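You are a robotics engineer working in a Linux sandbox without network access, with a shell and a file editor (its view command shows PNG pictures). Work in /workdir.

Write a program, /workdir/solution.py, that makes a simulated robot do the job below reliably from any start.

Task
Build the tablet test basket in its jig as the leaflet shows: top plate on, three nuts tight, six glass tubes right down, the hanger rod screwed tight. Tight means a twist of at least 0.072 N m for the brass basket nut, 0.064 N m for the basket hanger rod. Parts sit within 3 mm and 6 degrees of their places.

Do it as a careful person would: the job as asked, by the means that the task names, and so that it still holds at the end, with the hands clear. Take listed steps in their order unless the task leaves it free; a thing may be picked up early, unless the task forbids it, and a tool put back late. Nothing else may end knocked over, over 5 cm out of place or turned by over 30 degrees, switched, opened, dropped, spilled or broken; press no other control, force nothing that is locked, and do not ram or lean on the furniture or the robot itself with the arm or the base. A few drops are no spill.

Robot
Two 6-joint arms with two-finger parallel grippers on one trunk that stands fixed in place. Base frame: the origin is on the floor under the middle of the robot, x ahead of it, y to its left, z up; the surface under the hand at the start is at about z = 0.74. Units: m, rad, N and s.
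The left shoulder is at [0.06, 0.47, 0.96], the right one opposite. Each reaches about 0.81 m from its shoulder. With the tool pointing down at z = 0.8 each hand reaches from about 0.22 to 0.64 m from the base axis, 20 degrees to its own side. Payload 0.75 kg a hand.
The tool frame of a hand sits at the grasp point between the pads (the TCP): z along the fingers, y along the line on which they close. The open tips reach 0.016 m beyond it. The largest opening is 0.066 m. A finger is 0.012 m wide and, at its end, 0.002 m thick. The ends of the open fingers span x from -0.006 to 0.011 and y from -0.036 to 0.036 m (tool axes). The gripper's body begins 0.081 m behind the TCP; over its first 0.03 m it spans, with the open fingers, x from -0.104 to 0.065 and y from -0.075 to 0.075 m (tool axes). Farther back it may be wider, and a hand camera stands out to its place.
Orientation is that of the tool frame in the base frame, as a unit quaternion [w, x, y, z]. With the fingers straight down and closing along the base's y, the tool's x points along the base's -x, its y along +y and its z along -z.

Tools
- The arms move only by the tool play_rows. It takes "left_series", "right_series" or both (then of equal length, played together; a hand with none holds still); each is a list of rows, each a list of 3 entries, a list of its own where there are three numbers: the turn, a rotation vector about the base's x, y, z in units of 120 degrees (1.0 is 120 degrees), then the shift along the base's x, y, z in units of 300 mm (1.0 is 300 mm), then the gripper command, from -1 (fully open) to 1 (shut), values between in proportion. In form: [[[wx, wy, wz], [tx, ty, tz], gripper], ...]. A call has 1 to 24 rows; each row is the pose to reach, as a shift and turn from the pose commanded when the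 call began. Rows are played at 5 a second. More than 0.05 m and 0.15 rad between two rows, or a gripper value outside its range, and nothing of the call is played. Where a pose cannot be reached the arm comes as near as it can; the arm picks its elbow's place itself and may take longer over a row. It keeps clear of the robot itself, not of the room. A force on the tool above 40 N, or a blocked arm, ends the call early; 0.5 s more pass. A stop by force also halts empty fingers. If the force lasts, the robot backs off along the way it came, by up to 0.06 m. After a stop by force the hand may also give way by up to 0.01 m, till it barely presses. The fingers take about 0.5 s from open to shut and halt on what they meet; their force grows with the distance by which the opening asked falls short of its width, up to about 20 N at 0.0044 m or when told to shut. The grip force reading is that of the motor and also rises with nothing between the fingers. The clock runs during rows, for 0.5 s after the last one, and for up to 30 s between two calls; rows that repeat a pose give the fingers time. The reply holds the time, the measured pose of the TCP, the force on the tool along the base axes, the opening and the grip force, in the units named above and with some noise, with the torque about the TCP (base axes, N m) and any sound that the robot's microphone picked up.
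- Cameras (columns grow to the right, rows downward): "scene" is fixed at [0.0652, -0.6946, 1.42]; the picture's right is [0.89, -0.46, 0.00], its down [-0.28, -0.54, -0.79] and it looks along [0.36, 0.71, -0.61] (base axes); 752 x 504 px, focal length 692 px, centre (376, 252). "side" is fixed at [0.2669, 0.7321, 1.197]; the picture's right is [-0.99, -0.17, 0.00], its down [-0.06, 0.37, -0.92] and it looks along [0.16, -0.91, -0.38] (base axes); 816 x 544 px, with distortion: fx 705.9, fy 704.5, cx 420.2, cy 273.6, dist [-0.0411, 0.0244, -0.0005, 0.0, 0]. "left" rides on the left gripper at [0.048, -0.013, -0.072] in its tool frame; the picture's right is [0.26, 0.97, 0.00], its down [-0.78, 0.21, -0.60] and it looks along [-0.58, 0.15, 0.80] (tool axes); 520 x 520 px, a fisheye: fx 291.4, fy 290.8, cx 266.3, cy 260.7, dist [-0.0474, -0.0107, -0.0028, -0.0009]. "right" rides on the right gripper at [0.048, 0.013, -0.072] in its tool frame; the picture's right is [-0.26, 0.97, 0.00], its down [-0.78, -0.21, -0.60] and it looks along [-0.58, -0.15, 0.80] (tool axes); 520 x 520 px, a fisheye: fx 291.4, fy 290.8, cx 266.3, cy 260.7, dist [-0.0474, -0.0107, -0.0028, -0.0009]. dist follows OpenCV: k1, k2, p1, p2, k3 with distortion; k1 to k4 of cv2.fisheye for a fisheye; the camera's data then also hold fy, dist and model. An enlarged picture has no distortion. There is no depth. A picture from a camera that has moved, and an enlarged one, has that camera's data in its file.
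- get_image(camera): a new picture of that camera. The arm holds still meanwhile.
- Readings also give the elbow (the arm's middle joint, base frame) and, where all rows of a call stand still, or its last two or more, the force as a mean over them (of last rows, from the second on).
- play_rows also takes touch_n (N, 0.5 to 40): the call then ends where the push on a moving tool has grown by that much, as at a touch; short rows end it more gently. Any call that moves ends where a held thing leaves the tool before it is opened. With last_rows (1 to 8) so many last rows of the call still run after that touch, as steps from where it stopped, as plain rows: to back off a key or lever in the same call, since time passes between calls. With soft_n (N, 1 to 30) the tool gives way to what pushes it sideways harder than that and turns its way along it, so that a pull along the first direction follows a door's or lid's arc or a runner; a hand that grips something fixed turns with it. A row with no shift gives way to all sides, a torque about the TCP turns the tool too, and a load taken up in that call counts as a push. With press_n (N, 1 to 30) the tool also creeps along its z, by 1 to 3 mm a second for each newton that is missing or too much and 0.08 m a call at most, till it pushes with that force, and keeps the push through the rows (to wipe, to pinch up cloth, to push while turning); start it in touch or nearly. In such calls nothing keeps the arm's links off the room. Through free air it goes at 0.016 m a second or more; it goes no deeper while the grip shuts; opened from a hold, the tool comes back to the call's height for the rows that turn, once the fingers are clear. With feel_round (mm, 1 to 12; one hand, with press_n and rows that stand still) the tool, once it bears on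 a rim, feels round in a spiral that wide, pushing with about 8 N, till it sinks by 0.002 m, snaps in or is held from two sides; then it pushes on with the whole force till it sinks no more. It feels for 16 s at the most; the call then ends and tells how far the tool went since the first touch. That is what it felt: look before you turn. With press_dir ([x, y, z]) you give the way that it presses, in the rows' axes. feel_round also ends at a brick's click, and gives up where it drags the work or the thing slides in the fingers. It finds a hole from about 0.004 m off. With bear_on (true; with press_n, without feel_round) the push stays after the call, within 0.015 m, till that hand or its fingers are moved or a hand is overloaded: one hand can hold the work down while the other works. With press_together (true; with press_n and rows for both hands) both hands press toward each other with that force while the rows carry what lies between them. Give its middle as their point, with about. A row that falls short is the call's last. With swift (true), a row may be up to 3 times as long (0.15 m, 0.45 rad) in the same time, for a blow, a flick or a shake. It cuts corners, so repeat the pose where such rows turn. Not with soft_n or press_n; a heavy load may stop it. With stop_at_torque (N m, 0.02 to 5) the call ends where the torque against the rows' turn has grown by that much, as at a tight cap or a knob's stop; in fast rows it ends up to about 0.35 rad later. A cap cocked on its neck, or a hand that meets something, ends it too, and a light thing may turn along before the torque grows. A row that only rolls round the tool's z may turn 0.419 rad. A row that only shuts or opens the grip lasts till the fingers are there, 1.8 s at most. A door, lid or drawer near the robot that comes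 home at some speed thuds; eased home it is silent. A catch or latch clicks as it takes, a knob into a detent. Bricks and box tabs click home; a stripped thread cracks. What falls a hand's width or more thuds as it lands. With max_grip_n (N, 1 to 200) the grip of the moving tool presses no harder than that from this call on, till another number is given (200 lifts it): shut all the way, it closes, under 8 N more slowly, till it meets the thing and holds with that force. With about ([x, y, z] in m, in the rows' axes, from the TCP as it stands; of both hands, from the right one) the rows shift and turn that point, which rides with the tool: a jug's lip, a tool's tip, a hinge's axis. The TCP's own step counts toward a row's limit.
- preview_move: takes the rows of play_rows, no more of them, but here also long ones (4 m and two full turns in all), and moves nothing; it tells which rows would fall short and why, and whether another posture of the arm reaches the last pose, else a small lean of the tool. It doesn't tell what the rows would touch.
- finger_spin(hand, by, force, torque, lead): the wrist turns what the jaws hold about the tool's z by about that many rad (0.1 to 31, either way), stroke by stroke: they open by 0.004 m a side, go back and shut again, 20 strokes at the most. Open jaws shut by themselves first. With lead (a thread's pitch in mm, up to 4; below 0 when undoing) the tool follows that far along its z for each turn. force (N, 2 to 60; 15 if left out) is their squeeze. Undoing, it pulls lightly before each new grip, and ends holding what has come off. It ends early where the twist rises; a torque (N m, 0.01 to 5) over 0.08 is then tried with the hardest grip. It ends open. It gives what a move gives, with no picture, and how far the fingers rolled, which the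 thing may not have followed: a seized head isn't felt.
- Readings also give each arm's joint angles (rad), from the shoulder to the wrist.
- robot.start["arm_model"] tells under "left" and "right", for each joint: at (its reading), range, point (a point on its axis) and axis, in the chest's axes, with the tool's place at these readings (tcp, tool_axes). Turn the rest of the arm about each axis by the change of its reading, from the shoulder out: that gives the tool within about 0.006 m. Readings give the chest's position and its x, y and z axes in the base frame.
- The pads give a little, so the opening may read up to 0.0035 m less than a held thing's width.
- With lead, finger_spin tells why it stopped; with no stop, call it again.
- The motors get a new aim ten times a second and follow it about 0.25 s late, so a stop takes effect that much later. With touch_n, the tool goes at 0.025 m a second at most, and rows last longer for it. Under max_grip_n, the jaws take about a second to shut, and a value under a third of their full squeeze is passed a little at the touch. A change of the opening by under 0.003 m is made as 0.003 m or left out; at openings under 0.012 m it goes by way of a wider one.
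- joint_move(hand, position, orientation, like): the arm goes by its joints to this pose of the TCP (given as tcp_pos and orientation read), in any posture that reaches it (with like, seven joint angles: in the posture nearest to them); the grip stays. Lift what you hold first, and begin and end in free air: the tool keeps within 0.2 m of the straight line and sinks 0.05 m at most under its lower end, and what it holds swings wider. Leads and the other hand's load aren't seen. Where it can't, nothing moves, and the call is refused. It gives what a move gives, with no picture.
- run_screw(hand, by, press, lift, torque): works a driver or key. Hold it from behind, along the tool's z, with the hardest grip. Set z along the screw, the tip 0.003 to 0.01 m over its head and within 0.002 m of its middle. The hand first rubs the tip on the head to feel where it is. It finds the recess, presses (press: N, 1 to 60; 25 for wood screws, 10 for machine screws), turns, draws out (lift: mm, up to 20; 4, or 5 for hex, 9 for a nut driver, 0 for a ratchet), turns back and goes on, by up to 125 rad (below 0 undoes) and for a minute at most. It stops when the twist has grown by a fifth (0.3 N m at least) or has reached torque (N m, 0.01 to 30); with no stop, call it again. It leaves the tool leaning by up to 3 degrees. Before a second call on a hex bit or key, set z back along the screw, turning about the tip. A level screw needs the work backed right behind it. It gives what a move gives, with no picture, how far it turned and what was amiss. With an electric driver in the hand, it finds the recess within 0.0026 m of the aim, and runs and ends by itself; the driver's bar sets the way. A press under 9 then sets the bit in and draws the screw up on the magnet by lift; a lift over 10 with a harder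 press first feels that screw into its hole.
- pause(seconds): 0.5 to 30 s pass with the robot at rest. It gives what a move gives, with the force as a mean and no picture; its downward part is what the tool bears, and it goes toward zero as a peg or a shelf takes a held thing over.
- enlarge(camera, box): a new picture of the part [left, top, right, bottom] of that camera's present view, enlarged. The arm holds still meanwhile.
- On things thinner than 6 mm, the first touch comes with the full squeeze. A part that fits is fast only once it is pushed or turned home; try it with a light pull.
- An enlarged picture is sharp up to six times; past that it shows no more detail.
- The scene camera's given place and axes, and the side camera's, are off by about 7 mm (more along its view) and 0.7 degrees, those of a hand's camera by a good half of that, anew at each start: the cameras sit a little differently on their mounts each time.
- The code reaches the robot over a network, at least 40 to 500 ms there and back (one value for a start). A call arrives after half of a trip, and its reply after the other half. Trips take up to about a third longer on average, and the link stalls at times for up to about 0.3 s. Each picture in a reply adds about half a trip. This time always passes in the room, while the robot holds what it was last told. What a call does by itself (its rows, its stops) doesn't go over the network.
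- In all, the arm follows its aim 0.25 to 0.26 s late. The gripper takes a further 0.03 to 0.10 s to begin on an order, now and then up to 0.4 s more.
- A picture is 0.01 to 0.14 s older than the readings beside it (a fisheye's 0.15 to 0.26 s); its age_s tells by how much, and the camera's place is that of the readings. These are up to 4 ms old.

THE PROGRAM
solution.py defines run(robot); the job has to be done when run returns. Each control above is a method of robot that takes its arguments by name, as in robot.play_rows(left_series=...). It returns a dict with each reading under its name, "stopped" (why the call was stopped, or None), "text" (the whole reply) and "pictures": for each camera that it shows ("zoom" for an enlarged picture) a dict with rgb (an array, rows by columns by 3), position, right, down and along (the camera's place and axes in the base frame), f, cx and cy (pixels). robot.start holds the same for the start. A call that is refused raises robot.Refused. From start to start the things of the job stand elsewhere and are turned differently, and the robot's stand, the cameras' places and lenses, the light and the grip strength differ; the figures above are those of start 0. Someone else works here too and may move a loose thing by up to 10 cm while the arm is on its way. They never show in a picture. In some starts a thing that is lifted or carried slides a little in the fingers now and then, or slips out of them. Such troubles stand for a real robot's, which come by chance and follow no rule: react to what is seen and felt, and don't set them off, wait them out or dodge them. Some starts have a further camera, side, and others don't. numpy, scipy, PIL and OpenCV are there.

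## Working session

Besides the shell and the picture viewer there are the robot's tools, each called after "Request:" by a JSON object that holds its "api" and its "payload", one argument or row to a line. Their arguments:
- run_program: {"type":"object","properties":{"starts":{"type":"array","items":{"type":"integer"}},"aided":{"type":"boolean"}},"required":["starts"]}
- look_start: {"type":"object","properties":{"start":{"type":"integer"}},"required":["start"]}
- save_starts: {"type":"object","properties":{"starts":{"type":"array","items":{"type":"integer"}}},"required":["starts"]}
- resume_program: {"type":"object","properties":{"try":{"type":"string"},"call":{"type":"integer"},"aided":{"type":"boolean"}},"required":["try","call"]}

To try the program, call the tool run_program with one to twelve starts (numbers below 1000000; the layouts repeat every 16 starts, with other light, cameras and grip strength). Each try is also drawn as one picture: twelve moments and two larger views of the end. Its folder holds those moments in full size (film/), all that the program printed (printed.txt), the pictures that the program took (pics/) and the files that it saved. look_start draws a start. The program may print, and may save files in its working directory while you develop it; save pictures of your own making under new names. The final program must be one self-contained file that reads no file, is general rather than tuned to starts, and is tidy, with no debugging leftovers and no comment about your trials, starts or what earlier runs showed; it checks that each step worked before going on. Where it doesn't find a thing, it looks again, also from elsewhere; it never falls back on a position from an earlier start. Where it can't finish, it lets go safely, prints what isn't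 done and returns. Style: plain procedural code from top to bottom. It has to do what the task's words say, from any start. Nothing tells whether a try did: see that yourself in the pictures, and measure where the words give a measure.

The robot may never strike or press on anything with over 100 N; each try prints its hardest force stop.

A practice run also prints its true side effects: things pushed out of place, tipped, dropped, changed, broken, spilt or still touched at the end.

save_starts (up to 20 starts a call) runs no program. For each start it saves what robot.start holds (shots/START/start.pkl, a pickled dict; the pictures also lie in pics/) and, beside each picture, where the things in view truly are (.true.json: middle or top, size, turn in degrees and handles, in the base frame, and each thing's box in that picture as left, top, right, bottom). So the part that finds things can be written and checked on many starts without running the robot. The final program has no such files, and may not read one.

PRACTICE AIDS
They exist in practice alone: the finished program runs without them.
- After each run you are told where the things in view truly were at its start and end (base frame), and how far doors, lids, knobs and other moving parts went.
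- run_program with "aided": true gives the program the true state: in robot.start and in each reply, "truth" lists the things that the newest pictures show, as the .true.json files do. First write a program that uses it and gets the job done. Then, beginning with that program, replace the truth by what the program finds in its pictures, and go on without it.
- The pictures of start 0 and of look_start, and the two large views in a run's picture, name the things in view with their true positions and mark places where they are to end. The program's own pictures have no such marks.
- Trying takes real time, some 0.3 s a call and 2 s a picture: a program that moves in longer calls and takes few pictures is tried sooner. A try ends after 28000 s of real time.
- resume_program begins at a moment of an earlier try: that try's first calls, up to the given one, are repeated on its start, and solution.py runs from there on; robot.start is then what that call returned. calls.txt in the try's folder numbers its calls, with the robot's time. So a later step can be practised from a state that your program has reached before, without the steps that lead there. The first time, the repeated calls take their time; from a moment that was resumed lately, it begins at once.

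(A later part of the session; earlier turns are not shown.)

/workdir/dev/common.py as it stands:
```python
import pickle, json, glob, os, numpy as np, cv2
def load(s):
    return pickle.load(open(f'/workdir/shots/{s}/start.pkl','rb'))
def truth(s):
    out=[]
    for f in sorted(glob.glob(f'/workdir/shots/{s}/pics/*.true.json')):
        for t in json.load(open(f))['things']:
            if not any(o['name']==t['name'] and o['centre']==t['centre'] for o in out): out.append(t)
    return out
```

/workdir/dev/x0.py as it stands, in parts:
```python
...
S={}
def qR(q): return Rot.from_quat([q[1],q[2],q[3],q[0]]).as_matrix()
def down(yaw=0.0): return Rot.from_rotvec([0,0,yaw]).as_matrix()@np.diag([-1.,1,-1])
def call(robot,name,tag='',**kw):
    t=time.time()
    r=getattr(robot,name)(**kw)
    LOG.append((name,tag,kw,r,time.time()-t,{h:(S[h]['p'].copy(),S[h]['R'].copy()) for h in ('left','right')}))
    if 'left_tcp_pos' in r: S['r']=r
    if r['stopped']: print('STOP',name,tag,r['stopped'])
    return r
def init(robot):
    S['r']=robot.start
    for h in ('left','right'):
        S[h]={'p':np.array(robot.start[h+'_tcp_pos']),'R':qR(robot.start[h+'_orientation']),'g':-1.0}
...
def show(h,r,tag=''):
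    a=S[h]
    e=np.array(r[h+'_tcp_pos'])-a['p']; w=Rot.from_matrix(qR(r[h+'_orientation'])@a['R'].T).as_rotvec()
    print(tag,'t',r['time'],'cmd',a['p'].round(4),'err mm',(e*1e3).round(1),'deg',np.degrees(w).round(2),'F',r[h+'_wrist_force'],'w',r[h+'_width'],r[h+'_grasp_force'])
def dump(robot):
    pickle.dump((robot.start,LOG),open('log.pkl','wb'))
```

```bash
cd /workdir; cat runs/004_start0/printed.txt | cut -c1-220| head -110; ls runs/004_start0 runs/004_start0/pics
```

```text
 t 2.4 cmd [ 0.33 -0.35  1.05] err mm [1.8 0.7 1. ] deg [0.12 0.46 0.11] F [4.5, 2.2, 1.8] w 0.0659 0.1
 t 4.4 cmd [ 0.47 -0.02  0.92] err mm [-63.4  38.8  44.1] deg [ 0.34  0.23 -0.11] F [-2.6, 4.4, -0.5] w 0.0659 0.0
time: 4.4
left_tcp_pos: [0.4066, 0.0188, 0.9641]
left_orientation: [-0.002, 0.001, 1.0, 0.003]
left_wrist_force: [-2.6, 4.4, -0.5]
left_torque: [-0.06, -0.06, 0.02]
left_width: 0.0659
left_grasp_force: 0.0
left_joint angles: [0.916, 1.0, 0.0, 0.258, 0.0, 1.888, 0.915]
left_elbow: [0.233, 0.2441, 1.0721]
left hand out of reach, approached as far as the arm can: row 7 (row 7: the arm is stretched; short by 0.003 m and 0.0 rad)
right_tcp_pos: [0.3316, -0.3496, 1.0509]
right_orientation: [-0.008, -0.001, 1.0, -0.004]
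right_wrist_force: [3.7, 2.2, 1.4]
right_torque: [-0.04, 0.0, -0.03]
right_width: 0.0659
right_grasp_force: 0.0
right_joint angles: [0.417, -0.194, 0.0, 1.815, 0.002, 1.538, 0.414]
right_elbow: [0.061, -0.47, 1.266]
left joints allow a turn about the tool's z of: [3.84, -2.094]
chest position: [-0.0001, 0.0001, 0.9599]
chest axes: [[1.0, 0.0, 0.0], [0.0, 1.0, 0.0], [0.0, 0.0, 1.0]] []
taken
 t 5.8 cmd [ 0.47 -0.02  0.87] err mm [-65.   40.8  22.3] deg [ 1.83  1.37 -0.11] F [7.8, -10.2, 0.8] w 0.0659 0.0
 t 7.9 cmd [ 0.47 -0.02  0.87] err mm [-64.8  40.6  22.8] deg [ 1.6   1.15 -0.11] F [7.5, -9.5, 1.4] w 0.0 14.0
0 1 t 9.2 cmd [ 0.471 -0.02   0.87 ] err mm [-66.   40.7  23.3] deg [ 1.6   1.15 -0.11] F [-0.3, 0.3, -1.7] w 0.0 13.8
0 2 t 10.1 cmd [ 0.472 -0.02   0.87 ] err mm [-65.9  41.1  23.7] deg [ 1.6   1.15 -0.11] F [0.5, 0.3, -1.6] w 0.0 14.1
0 3 t 11.1 cmd [ 0.473 -0.02   0.87 ] err mm [-66.   40.7  28. ] deg [ 1.26  1.03 -0.11] F [-3.7, 4.0, -3.2] w 0.0 13.7
0 4 t 12.1 cmd [ 0.474 -0.02   0.87 ] err mm [-66.   40.9  28.9] deg [ 1.15  0.92 -0.11] F [-2.7, 3.6, -2.8] w 0.0 14.0
0 6 t 13.0 cmd [ 0.476 -0.02   0.87 ] err mm [-65.3  40.4  35.1] deg [ 0.69  0.46 -0.11] F [-5.2, 6.5, -1.8] w 0.0 13.7
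0 8 t 13.9 cmd [ 0.478 -0.02   0.87 ] err mm [-64.6  40.5  39.4] deg [ 0.23  0.23 -0.11] F [-5.3, 7.4, -1.6] w 0.0 14.1
0 10 t 14.9 cmd [ 0.48 -0.02  0.87] err mm [-64.3  40.   44.8] deg [-0.11 -0.11 -0.11] F [-7.6, 9.0, -2.3] w 0.0 13.8
0 8 t 15.9 cmd [ 0.478 -0.02   0.87 ] err mm [-62.8  40.5  43. ] deg [ 0.23  0.11 -0.11] F [2.9, -4.2, 2.9] w 0.0 14.0
0 6 t 16.8 cmd [ 0.476 -0.02   0.87 ] err mm [-61.7  41.7  37.5] deg [ 0.46  0.46 -0.11] F [5.2, -5.8, 1.4] w 0.0 13.8
0 4 t 17.8 cmd [ 0.474 -0.02   0.87 ] err mm [-61.7  42.2  31.4] deg [ 1.03  0.8  -0.11] F [6.9, -7.8, 1.9] w 0.0 13.9
0 2 t 18.7 cmd [ 0.472 -0.02   0.87 ] err mm [-63.   42.9  24.3] deg [ 1.6   1.26 -0.11] F [7.9, -9.4, 0.7] w 0.0 13.9
0 0 t 19.7 cmd [ 0.47 -0.02  0.87] err mm [-63.5  42.7  23.9] deg [ 1.6   1.26 -0.11] F [7.6, -9.5, 1.3] w 0.0 13.7
0 -2 t 20.6 cmd [ 0.468 -0.02   0.87 ] err mm [-63.8  42.7  23. ] deg [ 1.6   1.26 -0.11] F [8.0, -9.4, 1.6] w 0.0 14.0
0 -4 t 21.6 cmd [ 0.466 -0.02   0.87 ] err mm [-63.8  42.5  23.7] deg [ 1.6   1.26 -0.11] F [8.7, -10.2, 0.0] w 0.0 13.4
0 -6 t 22.5 cmd [ 0.464 -0.02   0.87 ] err mm [-63.3  42.4  23.5] deg [ 1.6   1.26 -0.11] F [8.3, -10.0, 0.0] w 0.0 14.0
0 -8 t 23.5 cmd [ 0.462 -0.02   0.87 ] err mm [-63.3  42.4  24.8] deg [ 1.6   1.15 -0.11] F [8.1, -10.9, 0.7] w 0.0 13.5
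0 -10 t 24.4 cmd [ 0.46 -0.02  0.87] err mm [-63.4  42.5  24. ] deg [ 1.6   1.15 -0.11] F [7.9, -8.9, 0.0] w 0.0 14.0
0 0 t 25.4 cmd [ 0.47 -0.02  0.87] err mm [-65.9  41.5  37.9] deg [ 0.46  0.34 -0.11] F [-6.1, 6.9, -1.6] w 0.0 13.5
1 1 t 26.3 cmd [ 0.47  -0.019  0.87 ] err mm [-65.5  40.4  39. ] deg [ 0.34  0.34 -0.11] F [-5.3, 6.7, -2.4] w 0.0 13.6
1 2 t 27.3 cmd [ 0.47  -0.018  0.87 ] err mm [-64.5  40.1  39. ] deg [ 0.34  0.34 -0.11] F [-1.6, 2.0, -1.1] w 0.0 13.6
1 3 t 28.2 cmd [ 0.47  -0.017  0.87 ] err mm [-64.5  40.2  37.3] deg [ 0.46  0.34 -0.11] F [4.6, -6.4, 1.7] w 0.0 13.6
1 4 t 29.2 cmd [ 0.47  -0.016  0.87 ] err mm [-64.6  41.   33.5] deg [ 0.92  0.69 -0.11] F [4.9, -7.8, 1.6] w 0.0 13.4
1 6 t 30.1 cmd [ 0.47  -0.014  0.87 ] err mm [-65.2  40.9  28.5] deg [ 1.26  1.03 -0.11] F [6.6, -9.0, 1.7] w 0.0 13.5
1 8 t 31.1 cmd [ 0.47  -0.012  0.87 ] err mm [-65.4  41.2  24.5] deg [ 1.6   1.26 -0.11] F [7.3, -10.0, 0.6] w 0.0 13.1
1 10 t 32.0 cmd [ 0.47 -0.01  0.87] err mm [-65.4  41.5  24.5] deg [ 1.6   1.26 -0.11] F [7.2, -9.8, 0.6] w 0.0 13.8
1 8 t 33.0 cmd [ 0.47  -0.012  0.87 ] err mm [-65.3  43.5  24.8] deg [ 1.6   1.26 -0.11] F [-1.2, 0.8, -2.1] w 0.0 13.8
1 6 t 34.0 cmd [ 0.47  -0.014  0.87 ] err mm [-64.   43.6  30.1] deg [ 1.03  0.92 -0.11] F [-3.0, 4.6, -3.4] w 0.0 13.7
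1 4 t 34.9 cmd [ 0.47  -0.016  0.87 ] err mm [-63.8  43.1  36. ] deg [ 0.57  0.46 -0.11] F [-5.1, 6.7, -2.2] w 0.0 13.7
1 2 t 35.9 cmd [ 0.47  -0.018  0.87 ] err mm [-62.7  42.8  43.1] deg [ 0.11  0.11 -0.11] F [-6.1, 7.9, -1.8] w 0.0 13.9
1 0 t 36.8 cmd [ 0.47 -0.02  0.87] err mm [-62.9  41.9  44.7] deg [-0.11 -0.11 -0.11] F [-7.9, 10.1, -1.5] w 0.0 14.2
1 -2 t 37.8 cmd [ 0.47  -0.022  0.87 ] err mm [-63.1  42.5  44.8] deg [-0.11 -0.11 -0.11] F [-7.3, 9.2, -2.1] w 0.0 13.7
1 -4 t 38.7 cmd [ 0.47  -0.024  0.87 ] err mm [-62.7  41.8  45.2] deg [-0.11  0.   -0.11] F [-7.5, 9.5, -3.1] w 0.0 13.7
1 -6 t 39.7 cmd [ 0.47  -0.026  0.87 ] err mm [-62.3  41.7  44.8] deg [-0.23 -0.11 -0.11] F [-6.7, 9.7, -1.4] w 0.0 14.0
1 -8 t 40.6 cmd [ 0.47  -0.028  0.87 ] err mm [-62.8  41.9  44.3] deg [-0.11 -0.11 -0.11] F [-6.5, 10.1, -1.6] w 0.0 13.8
1 -10 t 41.6 cmd [ 0.47 -0.03  0.87] err mm [-63.3  42.   44.9] deg [-0.11  0.   -0.11] F [-7.6, 10.7, -2.7] w 0.0 14.0
1 0 t 42.5 cmd [ 0.47 -0.02  0.87] err mm [-66.   40.7  24.4] deg [ 1.6   1.26 -0.  ] F [7.7, -9.9, 1.2] w 0.0 13.5
2 1 t 43.5 cmd [ 0.47  -0.02   0.871] err mm [-65.9  40.9  23.9] deg [ 1.49  1.26 -0.11] F [7.7, -10.4, 1.9] w 0.0 13.6
2 2 t 44.4 cmd [ 0.47  -0.02   0.872] err mm [-65.6  41.2  23.1] deg [ 1.49  1.26 -0.11] F [6.9, -9.0, 0.7] w 0.0 14.2
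2 3 t 45.4 cmd [ 0.47  -0.02   0.873] err mm [-65.4  41.5  22.3] deg [ 1.49  1.26 -0.11] F [5.0, -5.9, -0.4] w 0.0 13.6
2 4 t 46.4 cmd [ 0.47  -0.02   0.874] err mm [-65.4  42.   21.8] deg [ 1.6   1.15 -0.11] F [3.0, -2.4, -1.8] w 0.0 13.5
2 6 t 47.3 cmd [ 0.47  -0.02   0.876] err mm [-66.   42.9  20.6] deg [ 1.72  1.37 -0.  ] F [-1.6, 1.7, -3.5] w 0.0 14.1
2 8 t 48.2 cmd [ 0.47  -0.02   0.878] err mm [-65.5  42.7  23.3] deg [ 1.6   1.26 -0.11] F [-2.2, 2.7, -2.9] w 0.0 14.1
2 10 t 49.2 cmd [ 0.47 -0.02  0.88] err mm [-65.   42.1  25.4] deg [ 1.37  1.15 -0.11] F [-2.3, 3.2, -2.3] w 0.0 13.7
2 8 t 50.2 cmd [ 0.47  -0.02   0.878] err mm [-64.9  42.   27.8] deg [ 1.37  1.15 -0.11] F [3.5, -6.7, 0.5] w 0.0 13.7
2 6 t 51.1 cmd [ 0.47  -0.02   0.876] err mm [-64.1  40.9  29.8] deg [ 1.15  0.92 -0.11] F [6.5, -9.4, 1.9] w 0.0 13.8
2 4 t 52.1 cmd [ 0.47  -0.02   0.874] err mm [-64.2  41.2  29.6] deg [ 1.15  1.03 -0.  ] F [5.6, -8.5, 1.4] w 0.0 13.8
2 2 t 53.0 cmd [ 0.47  -0.02   0.872] err mm [-64.5  41.3  27.8] deg [ 1.26  1.03 -0.  ] F [7.5, -9.2, 0.9] w 0.0 14.4
2 0 t 54.0 cmd [ 0.47 -0.02  0.87] err mm [-64.5  41.7  27.5] deg [ 1.26  1.15 -0.  ] F [6.9, -9.6, 0.1] w 0.0 13.8
2 -2 t 54.9 cmd [ 0.47  -0.02   0.868] err mm [-64.2  41.4  29.6] deg [ 1.26  1.03 -0.  ] F [5.0, -5.9, 1.1] w 0.0 13.7
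2 -4 t 55.9 cmd [ 0.47  -0.02   0.866] err mm [-63.9  40.9  31. ] deg [ 1.15  0.92 -0.  ] F [5.7, -8.7, 2.0] w 0.0 13.3
2 -6 t 56.8 cmd [ 0.47  -0.02   0.864] err mm [-64.3  41.2  30. ] deg [ 1.26  0.92 -0.  ] F [6.6, -8.3, 1.0] w 0.0 13.9
2 -8 t 57.8 cmd [ 0.47  -0.02   0.862] err mm [-64.3  41.5  28.9] deg [ 1.26  0.92 -0.  ] F [6.3, -9.4, 0.3] w 0.0 13.5
2 -10 t 58.7 cmd [ 0.47 -0.02  0.86] err mm [-64.7  42.1  26.9] deg [ 1.37  1.15 -0.  ] F [6.3, -6.4, 0.0] w 0.0 13.4
2 0 t 59.7 cmd [ 0.47 -0.02  0.87] err mm [-65.3  42.6  22.5] deg [ 1.49  1.15 -0.  ] F [0.0, 0.1, -2.2] w 0.0 14.0
play_rows 2.34; play_rows 1.89; get_image 2.1; enlarge 1.58; play_rows 1.39; get_image 2.22; enlarge 1.09; play_rows 1.82; get_image 1.61; enlarge 1.24; enlarge 2.24; enlarge 1.08; play_rows 1.08; play_rows 0.82; play_ro
runs/004_start0:
calls.txt
film
film.png
log.pkl
pics
printed.txt
solution.py

runs/004_start0/pics:
000_left.json
000_left.png
000_right.json
000_right.png
000_scene.json
000_scene.png
000_side.json
000_side.png
003_left.json
003_left.png
004_zoom.json
004_zoom.png
007_left.json
007_left.png
008_zoom.json
008_zoom.png
010_left.json
010_left.png
011_zoom.json
011_zoom.png
012_zoom.json
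012_zoom.png
013_zoom.json
013_zoom.png
```

View /workdir/runs/004_start0/film.png

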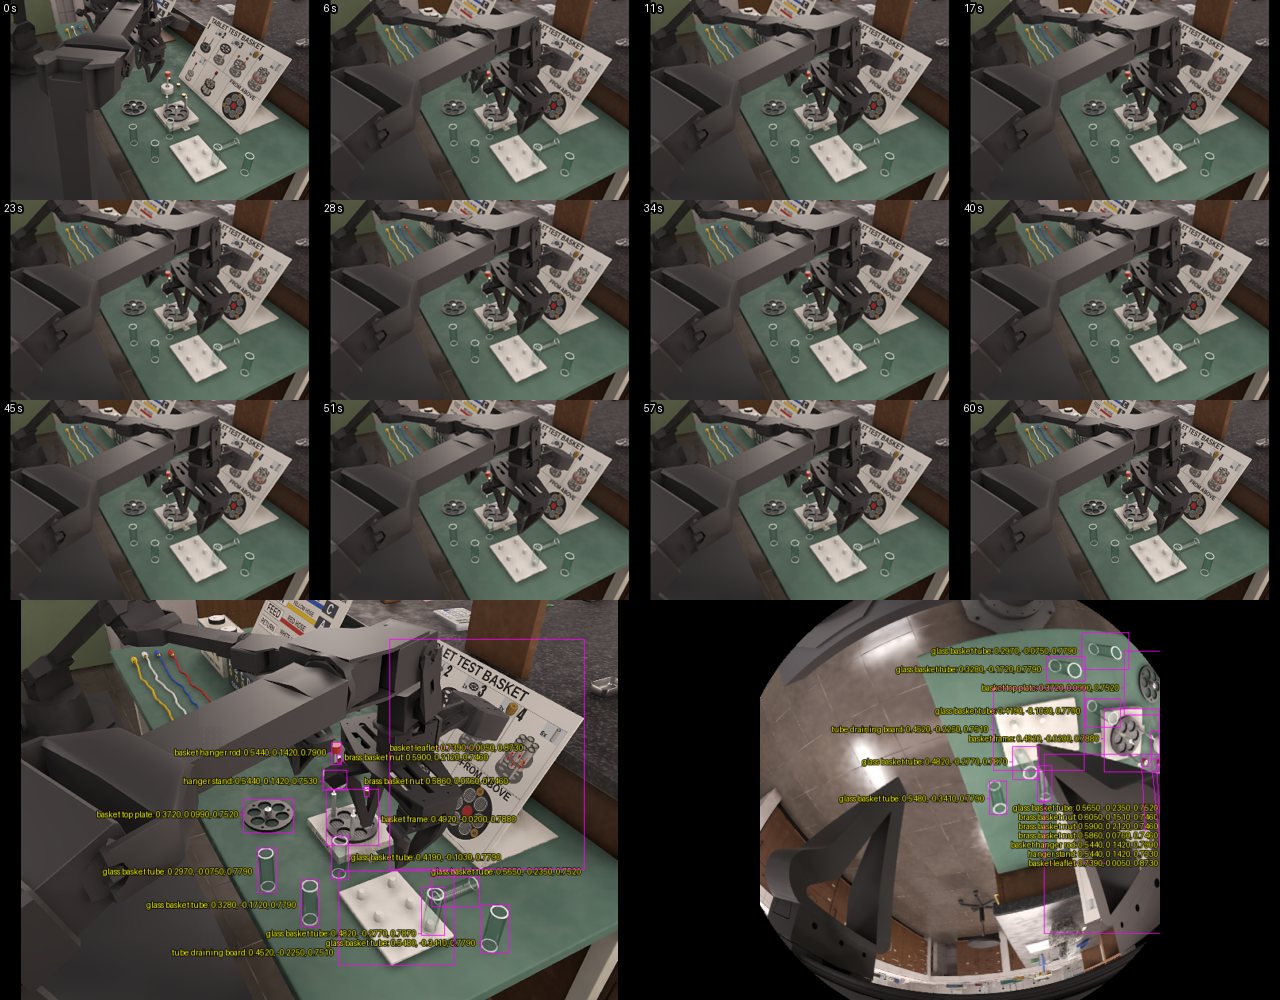

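```bash
cd /workdir; cat > dev/mont.py <<'E'
import sys,cv2,numpy as np
def montage(ims,cols=3,h=520,labels=None):
    out=[]
    for k,i in enumerate(ims):
        i=cv2.resize(i,(int(i.shape[1]*h/i.shape[0]),h),interpolation=cv2.INTER_AREA if i.shape[0]>h else cv2.INTER_CUBIC).copy()
        if labels: cv2.putText(i,labels[k],(5,18),0,0.55,(0,255,255),1,cv2.LINE_AA)
        out.append(i)
    rows=[np.hstack(out[k:k+cols]) for k in range(0,len(out),cols)]
    w=max(r.shape[1] for r in rows)
    return np.vstack([np.pad(r,((0,0),(0,w-r.shape[1]),(0,0))) for r in rows])
if __name__=='__main__':
    cols=int(sys.argv[2]); h=int(sys.argv[3]); fs=sys.argv[4:]
    cv2.imwrite(sys.argv[1],montage([cv2.imread(f) for f in fs],cols,h,[f.split('/')[-1][:-4] for f in fs]))
E
P=runs/004_start0/pics; python3 dev/mont.py dev/m.png 3 520 $P/003_left.png $P/004_zoom.png $P/007_left.png $P/008_zoom.png $P/010_left.png $P/011_zoom.png;  python3 dev/mont.py dev/m2.png 2 520 $P/012_zoom.png $P/013_zoom.png; cat $P/011_zoom.json
```

```text
{"position": [0.3575, 0.005, 0.9661], "right": [-0.2532, 0.9668, 0.0336], "down": [0.7892, 0.1863, 0.5852], "along": [0.5596, 0.1747, -0.8101], "f": 1008.0, "cx": 245.3, "cy": 377.4, "age_s": 0.216}
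```

View /workdir/dev/m.png

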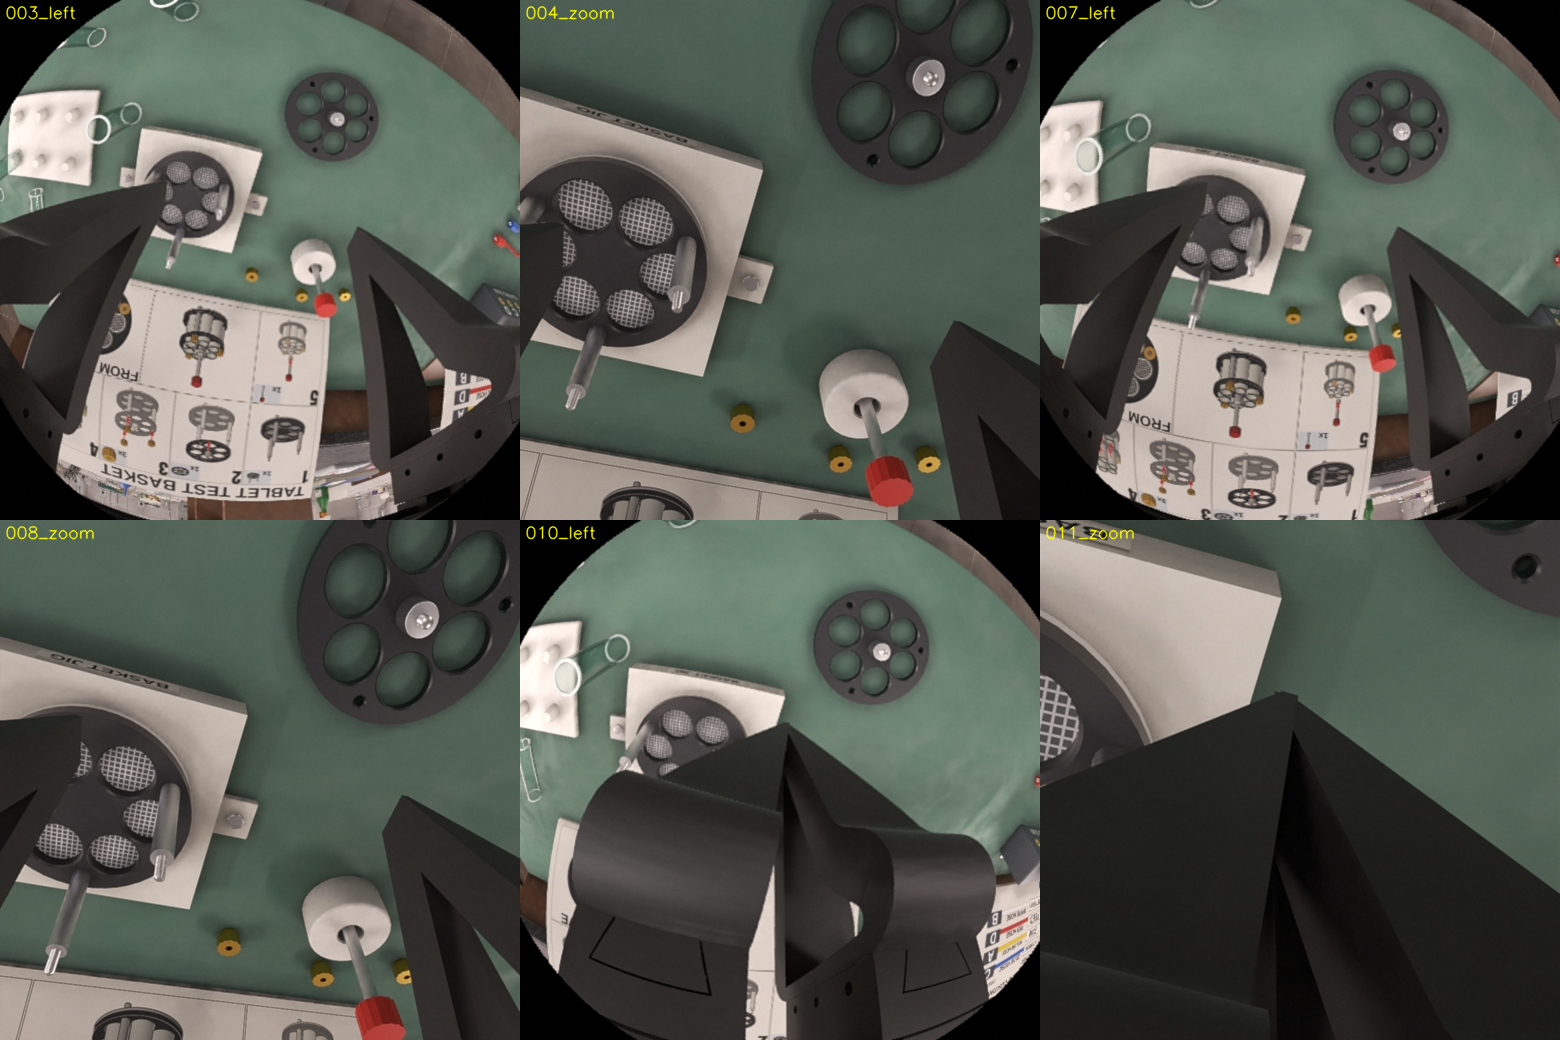

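View /workdir/dev/m2.png

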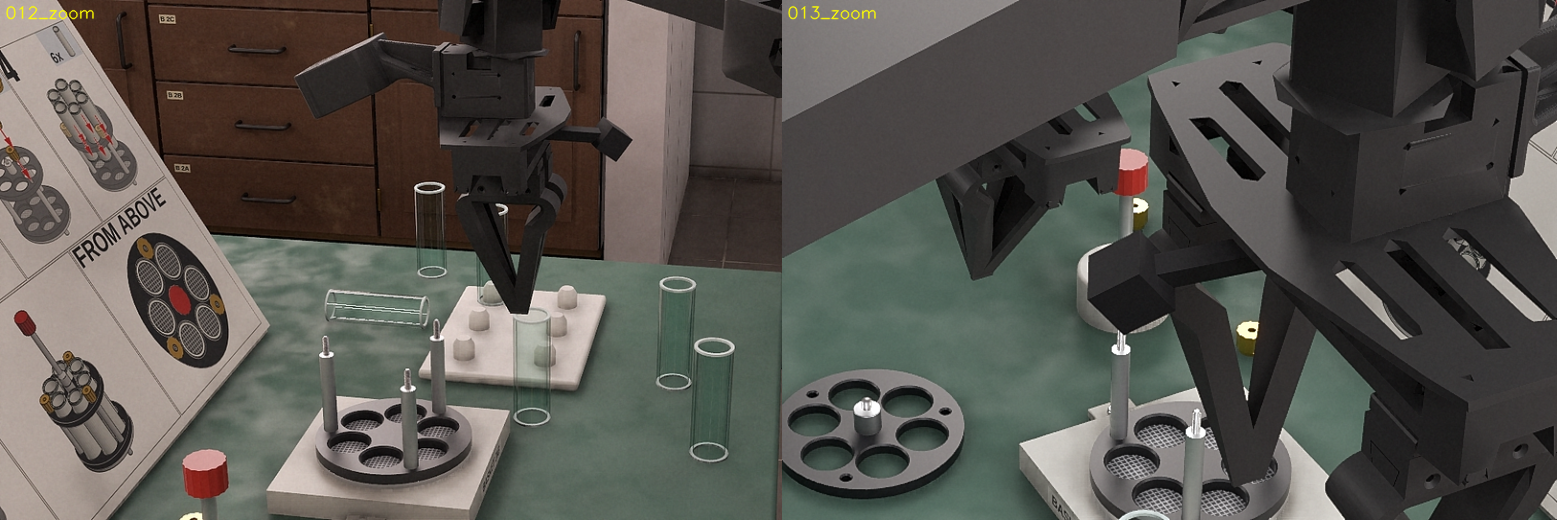

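```bash
cd /workdir; cat > dev/k0.py <<'E'
SIGN={'left':-1.0,'right':1.0}
SH={'left':np.array([0.06,0.47,0.96]),'right':np.array([0.06,-0.47,0.96])}
L1=np.hypot(0.06,0.3); A1=np.arctan2(0.06,0.3); L2=0.3; L3=0.1997
def Rx(a): c,s=np.cos(a),np.sin(a); return np.array([[1,0,0],[0,c,-s],[0,s,c]])
def Ry(a): c,s=np.cos(a),np.sin(a); return np.array([[c,0,s],[0,1,0],[-s,0,c]])
def Rz(a): c,s=np.cos(a),np.sin(a); return np.array([[c,-s,0],[s,c,0],[0,0,1]])
def fk(h,q):
    s=SIGN[h]
    R=Rz(s*q[0])@Ry(q[1]); p=SH[h]+R@[0.06,0,0.3]
    R=R@Ry(q[2]); p=p+R@[0,0,L2]
    R=R@Rz(s*q[3])@Ry(q[4])@Rz(s*q[5])
    return p+R[:,2]*L3,R
def ik(h,p,R):
    s=SIGN[h]; w=p-R[:,2]*L3-SH[h]
    a=np.arctan2(w[1],w[0]); r=np.hypot(w[0],w[1]); d=np.linalg.norm(w)
    c=(d*d-L1*L1-L2*L2)/(2*L1*L2)
    if c>1: return None
    b=np.arccos(c)
    q1=np.arctan2(r,w[2])-np.arctan2(L2*np.sin(b),L1+L2*np.cos(b))-A1; q2=b+A1
    M=(Rz(a)@Ry(q1+q2)).T@R
    return np.array([s*a,q1,q2,s*np.arctan2(M[1,2],M[0,2]),np.arccos(M[2,2]),s*np.arctan2(M[2,1],-M[2,0])])
def joints(r,h): return np.array(r[h+'_joint angles'])[[0,1,3,4,5,6]]
E
cd dev; cat x0.py k0.py > t.py; cat >> t.py <<'E'
from common import *
np.set_printoptions(precision=4,suppress=True,linewidth=200)
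for s in (0,1,13):
  d=load(s)
  for h in ('left','right'):
    m=d['arm_model'][h]; q=np.array(m['at'])[[0,1,3,4,5,6]]
    p,R=fk(h,q); print(p-np.array(m['tcp'])-d['chest position'],p-d[h+'_tcp_pos'], Rot.from_matrix(R@np.array(m['tool_axes'])).as_rotvec(), ik(h,p,R)-q, np.array(d[h+'_orientation']))
    c=d['pictures'][h]; Rc=np.array([c['right'],c['down'],c['along']]).T
    print('   cam',R.T@(c['position']-p),(R.T@Rc).T.ravel(),c['f'],c['cx'],c['cy'],c['fy'],c['dist'])
st,LOG=pickle.load(open('../runs/004_start0/log.pkl','rb'))
for l in LOG[:30:3]:
    r=l[3]
    if 'left_tcp_pos' in r:
        print(ik('left',np.array(r['left_tcp_pos']),qR(r['left_orientation']))-joints(r,'left'), fk('left',joints(r,'left'))[0]-r['left_tcp_pos'])
    else: print(r.keys())
E
python3 t.py
```

```text
[ 0.0002 -0.0004  0.    ] [ 0.0001 -0.0004 -0.0002] [ 0.      0.0008 -0.0007] [ 0. -0.  0. -0.  0.  0.] [-0.003  0.     1.     0.006]
   cam [ 0.0492 -0.0131 -0.0725] [ 0.2561  0.9666  0.0002 -0.7754  0.2055 -0.5972 -0.5773  0.1528  0.8022] 291.4 266.3 260.7 290.8 [-0.0474 -0.0107 -0.0028 -0.0009]
[0.0003 0.0003 0.    ] [ 0.0002  0.0002 -0.0001] [-0.0001  0.0008  0.0008] [ 0.  0.  0. -0.  0.  0.] [-0.004  0.     1.    -0.005]
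   cam [ 0.0489  0.0126 -0.0725] [-0.2574  0.9663 -0.0001 -0.7752 -0.2066 -0.5968 -0.5768 -0.1536  0.8024] 291.4 266.3 260.7 290.8 [-0.0474 -0.0107 -0.0028 -0.0009]
[ 0.0004 -0.0004  0.0001] [0.0005 0.     0.0002] [-0.      0.0008 -0.0007] [-0.  0.  0.  0.  0.  0.] [-0.004  0.001  1.     0.003]
   cam [ 0.0482 -0.0118 -0.0725] [ 0.2576  0.9662  0.0003 -0.7741  0.2066 -0.5984 -0.5782  0.1539  0.8013] 291.4 266.3 260.7 290.8 [-0.0474 -0.0107 -0.0028 -0.0009]
[ 0.0001  0.     -0.0003] [ 0.0001  0.0002 -0.0003] [-0.0001  0.0007  0.0007] [ 0.  0. -0.  0.  0.  0.] [-0.004 -0.001  1.    -0.006]
   cam [ 0.048   0.0124 -0.0731] [-0.2552  0.9669 -0.001  -0.7745 -0.205  -0.5984 -0.5788 -0.1521  0.8012] 291.4 266.3 260.7 290.8 [-0.0474 -0.0107 -0.0028 -0.0009]
[ 0.0001 -0.0004 -0.0001] [-0.     -0.0004 -0.0002] [ 0.      0.0008 -0.0008] [ 0. -0.  0.  0. -0.  0.] [-0.003  0.001  1.     0.005]
   cam [ 0.05   -0.0125 -0.0726] [ 0.258   0.9662 -0.0018 -0.7755  0.2059 -0.5968 -0.5762  0.1554  0.8023] 291.4 266.3 260.7 290.8 [-0.0474 -0.0107 -0.0028 -0.0009]
[ 0.0003 -0.0003  0.    ] [ 0.0003 -0.0003  0.0001] [0.0001 0.0008 0.0009] [ 0.  0. -0. -0.  0. -0.] [-0.012  0.     1.     0.011]
   cam [ 0.0489  0.0135 -0.0727] [-0.2559  0.9667 -0.0017 -0.776  -0.2065 -0.596  -0.5765 -0.1514  0.803 ] 291.4 266.3 260.7 290.8 [-0.0474 -0.0107 -0.0028 -0.0009]
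[ 0.0002 -0.001   0.0006 -0.0008 -0.0007  0.0021] [-0.     -0.0001 -0.0002]
dict_keys(['stopped', 'text', '1.93 times; it has an f, cx and cy of its own', 'pictures'])
dict_keys(['stopped', 'text', '1.58 times; it has an f, cx and cy of its own', 'pictures'])
dict_keys(['stopped', 'text', '3.46 times; it has an f, cx and cy of its own', 'pictures'])
[ 0.0004 -0.0052  0.0079 -0.0012 -0.0047  0.0014] [ 0.0002 -0.0003 -0.0006]
[ 0.0004 -0.004   0.0066  0.0004 -0.0044  0.0004] [ 0.0004  0.     -0.0003]
[ 0.     -0.0039  0.0083 -0.0003 -0.0036 -0.001 ] [ 0.0003 -0.0005  0.0003]
[ 0.0002 -0.0008  0.0016 -0.0001 -0.0004  0.0012] [ 0.0002 -0.0001 -0.    ]
[-0.0002 -0.0018  0.005   0.0003 -0.004   0.0018] [ 0.     -0.0001  0.0005]
[ 0.0004 -0.003   0.0062 -0.001  -0.0032  0.0014] [ 0.0003 -0.0004  0.0001]
```

```bash
cd /workdir; cat > dev/x1.py <<'E'
def rows_to(robot,h,poses,g=None,tag='',**kw):
    a=S[h]
    if g is not None: a['g']=g
    for k in range(0,len(poses),24):
        ch=poses[k:k+24]
        rows=[[(Rot.from_matrix(R@a['R'].T).as_rotvec()/np.radians(120)).tolist(),((p-a['p'])/0.3).tolist(),a['g']] for p,R in ch]
        a['p'],a['R']=ch[-1]
        r=call(robot,'play_rows',tag,**{h+'_series':rows},**kw)
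        if 'out of reach' in r['text'] or 'short' in r['text']: print(r['text'])
    return r
def go(robot,h,p,R,g=None,step=0.04,hold=0,tag='',**kw):
    a=S[h]; p=np.array(p,float)
    w=Rot.from_matrix(R@a['R'].T).as_rotvec(); w0=a['p']-L3*a['R'][:,2]; w1=p-L3*R[:,2]
    n=int(max(1,np.ceil(np.linalg.norm(p-a['p'])/step),np.ceil(np.linalg.norm(w)/0.12)))
    poses=[]
    for i in range(1,n+1):
        Ri=Rot.from_rotvec(w*i/n).as_matrix()@a['R']
        poses.append((a['p']+(p-a['p'])*i/n,Ri))
        wr=poses[-1][0]-L3*Ri[:,2]-SH[h]; d=np.linalg.norm(wr)
        if d>0.602: poses[-1]=(poses[-1][0]-wr*(1-0.602/d),Ri)
    return rows_to(robot,h,poses+[poses[-1]]*hold,g,tag,**kw)
def jmove(robot,h,p,R):
    q=Rot.from_matrix(R).as_quat()
    S[h]['p']=np.array(p,float); S[h]['R']=R
    return call(robot,'joint_move',hand=h,position=list(map(float,p)),orientation=[float(q[3]),float(q[0]),float(q[1]),float(q[2])])
def aim(yaw,tilt,roll=0.0): return Rz(yaw)@Ry(-tilt)@np.diag([-1.,1,-1])@Rz(roll)
def thing(r,name): return [t for t in r['truth'] if t['name']==name]
PARK={'left':np.array([0.30,0.42,1.03]),'right':np.array([0.30,-0.42,1.03])}
E
cat dev/x0.py dev/k0.py dev/x1.py > solution.py; cat >> solution.py <<'E'
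def run(robot):
    init(robot); t0=time.time(); print('wall',t0)
    F=np.array(thing(robot.start,'basket frame')[0]['centre'])
    rng=np.random.default_rng(int(F[1]*1000+500))
    for h in ('left','right'):
        r=jmove(robot,h,PARK[h],down()); show(h,r,'jm')
    for h in ('left','right'):
        k=0
        while k<14:
            v=F-SH[h]; az=np.arctan2(v[1],v[0])
            R=aim(az+rng.uniform(-0.6,0.6),rng.uniform(0,0.6) if k%2 else rng.uniform(0,0.1),rng.uniform(-1.0,1.0))
            p=np.array([F[0]+rng.uniform(-0.2,0.02),F[1]+rng.uniform(-0.2,0.2),rng.uniform(0.88,0.97)])
            if np.linalg.norm(p-L3*R[:,2]-SH[h])>0.598: continue
            c=p+R@[0.048,0.013*SIGN[h],-0.072]; d=R.T@(F-[0,0,0.03]-c); d/=np.linalg.norm(d)
            if d@[-0.3,0,0.954]<0.88 or d[0]<-0.45: continue
            if (p+R@[-0.11,0,-0.12])[0]>F[0]+0.16: continue
            k+=1
            r=go(robot,h,p,R,hold=1); show(h,r,'view')
            call(robot,'get_image','view',camera=h)
        go(robot,h,PARK[h],down())
    h='left'
    go(robot,h,[0.42,0.15,0.98],aim(-0.7,0.1))
    q0=ik(h,S[h]['p'],S[h]['R'])
    sg=np.array([1,1,-1,1,1,1])
    for d in list(range(1,9))+list(range(7,-9,-1))+list(range(-7,1)):
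        r=rows_to(robot,h,[fk(h,q0+sg*d*0.008)],tag='sweep')
    r=call(robot,'pause','pause',seconds=5)
    print('wall',time.time()-t0)
    dump(robot)
E
```

```text
(no output)
```

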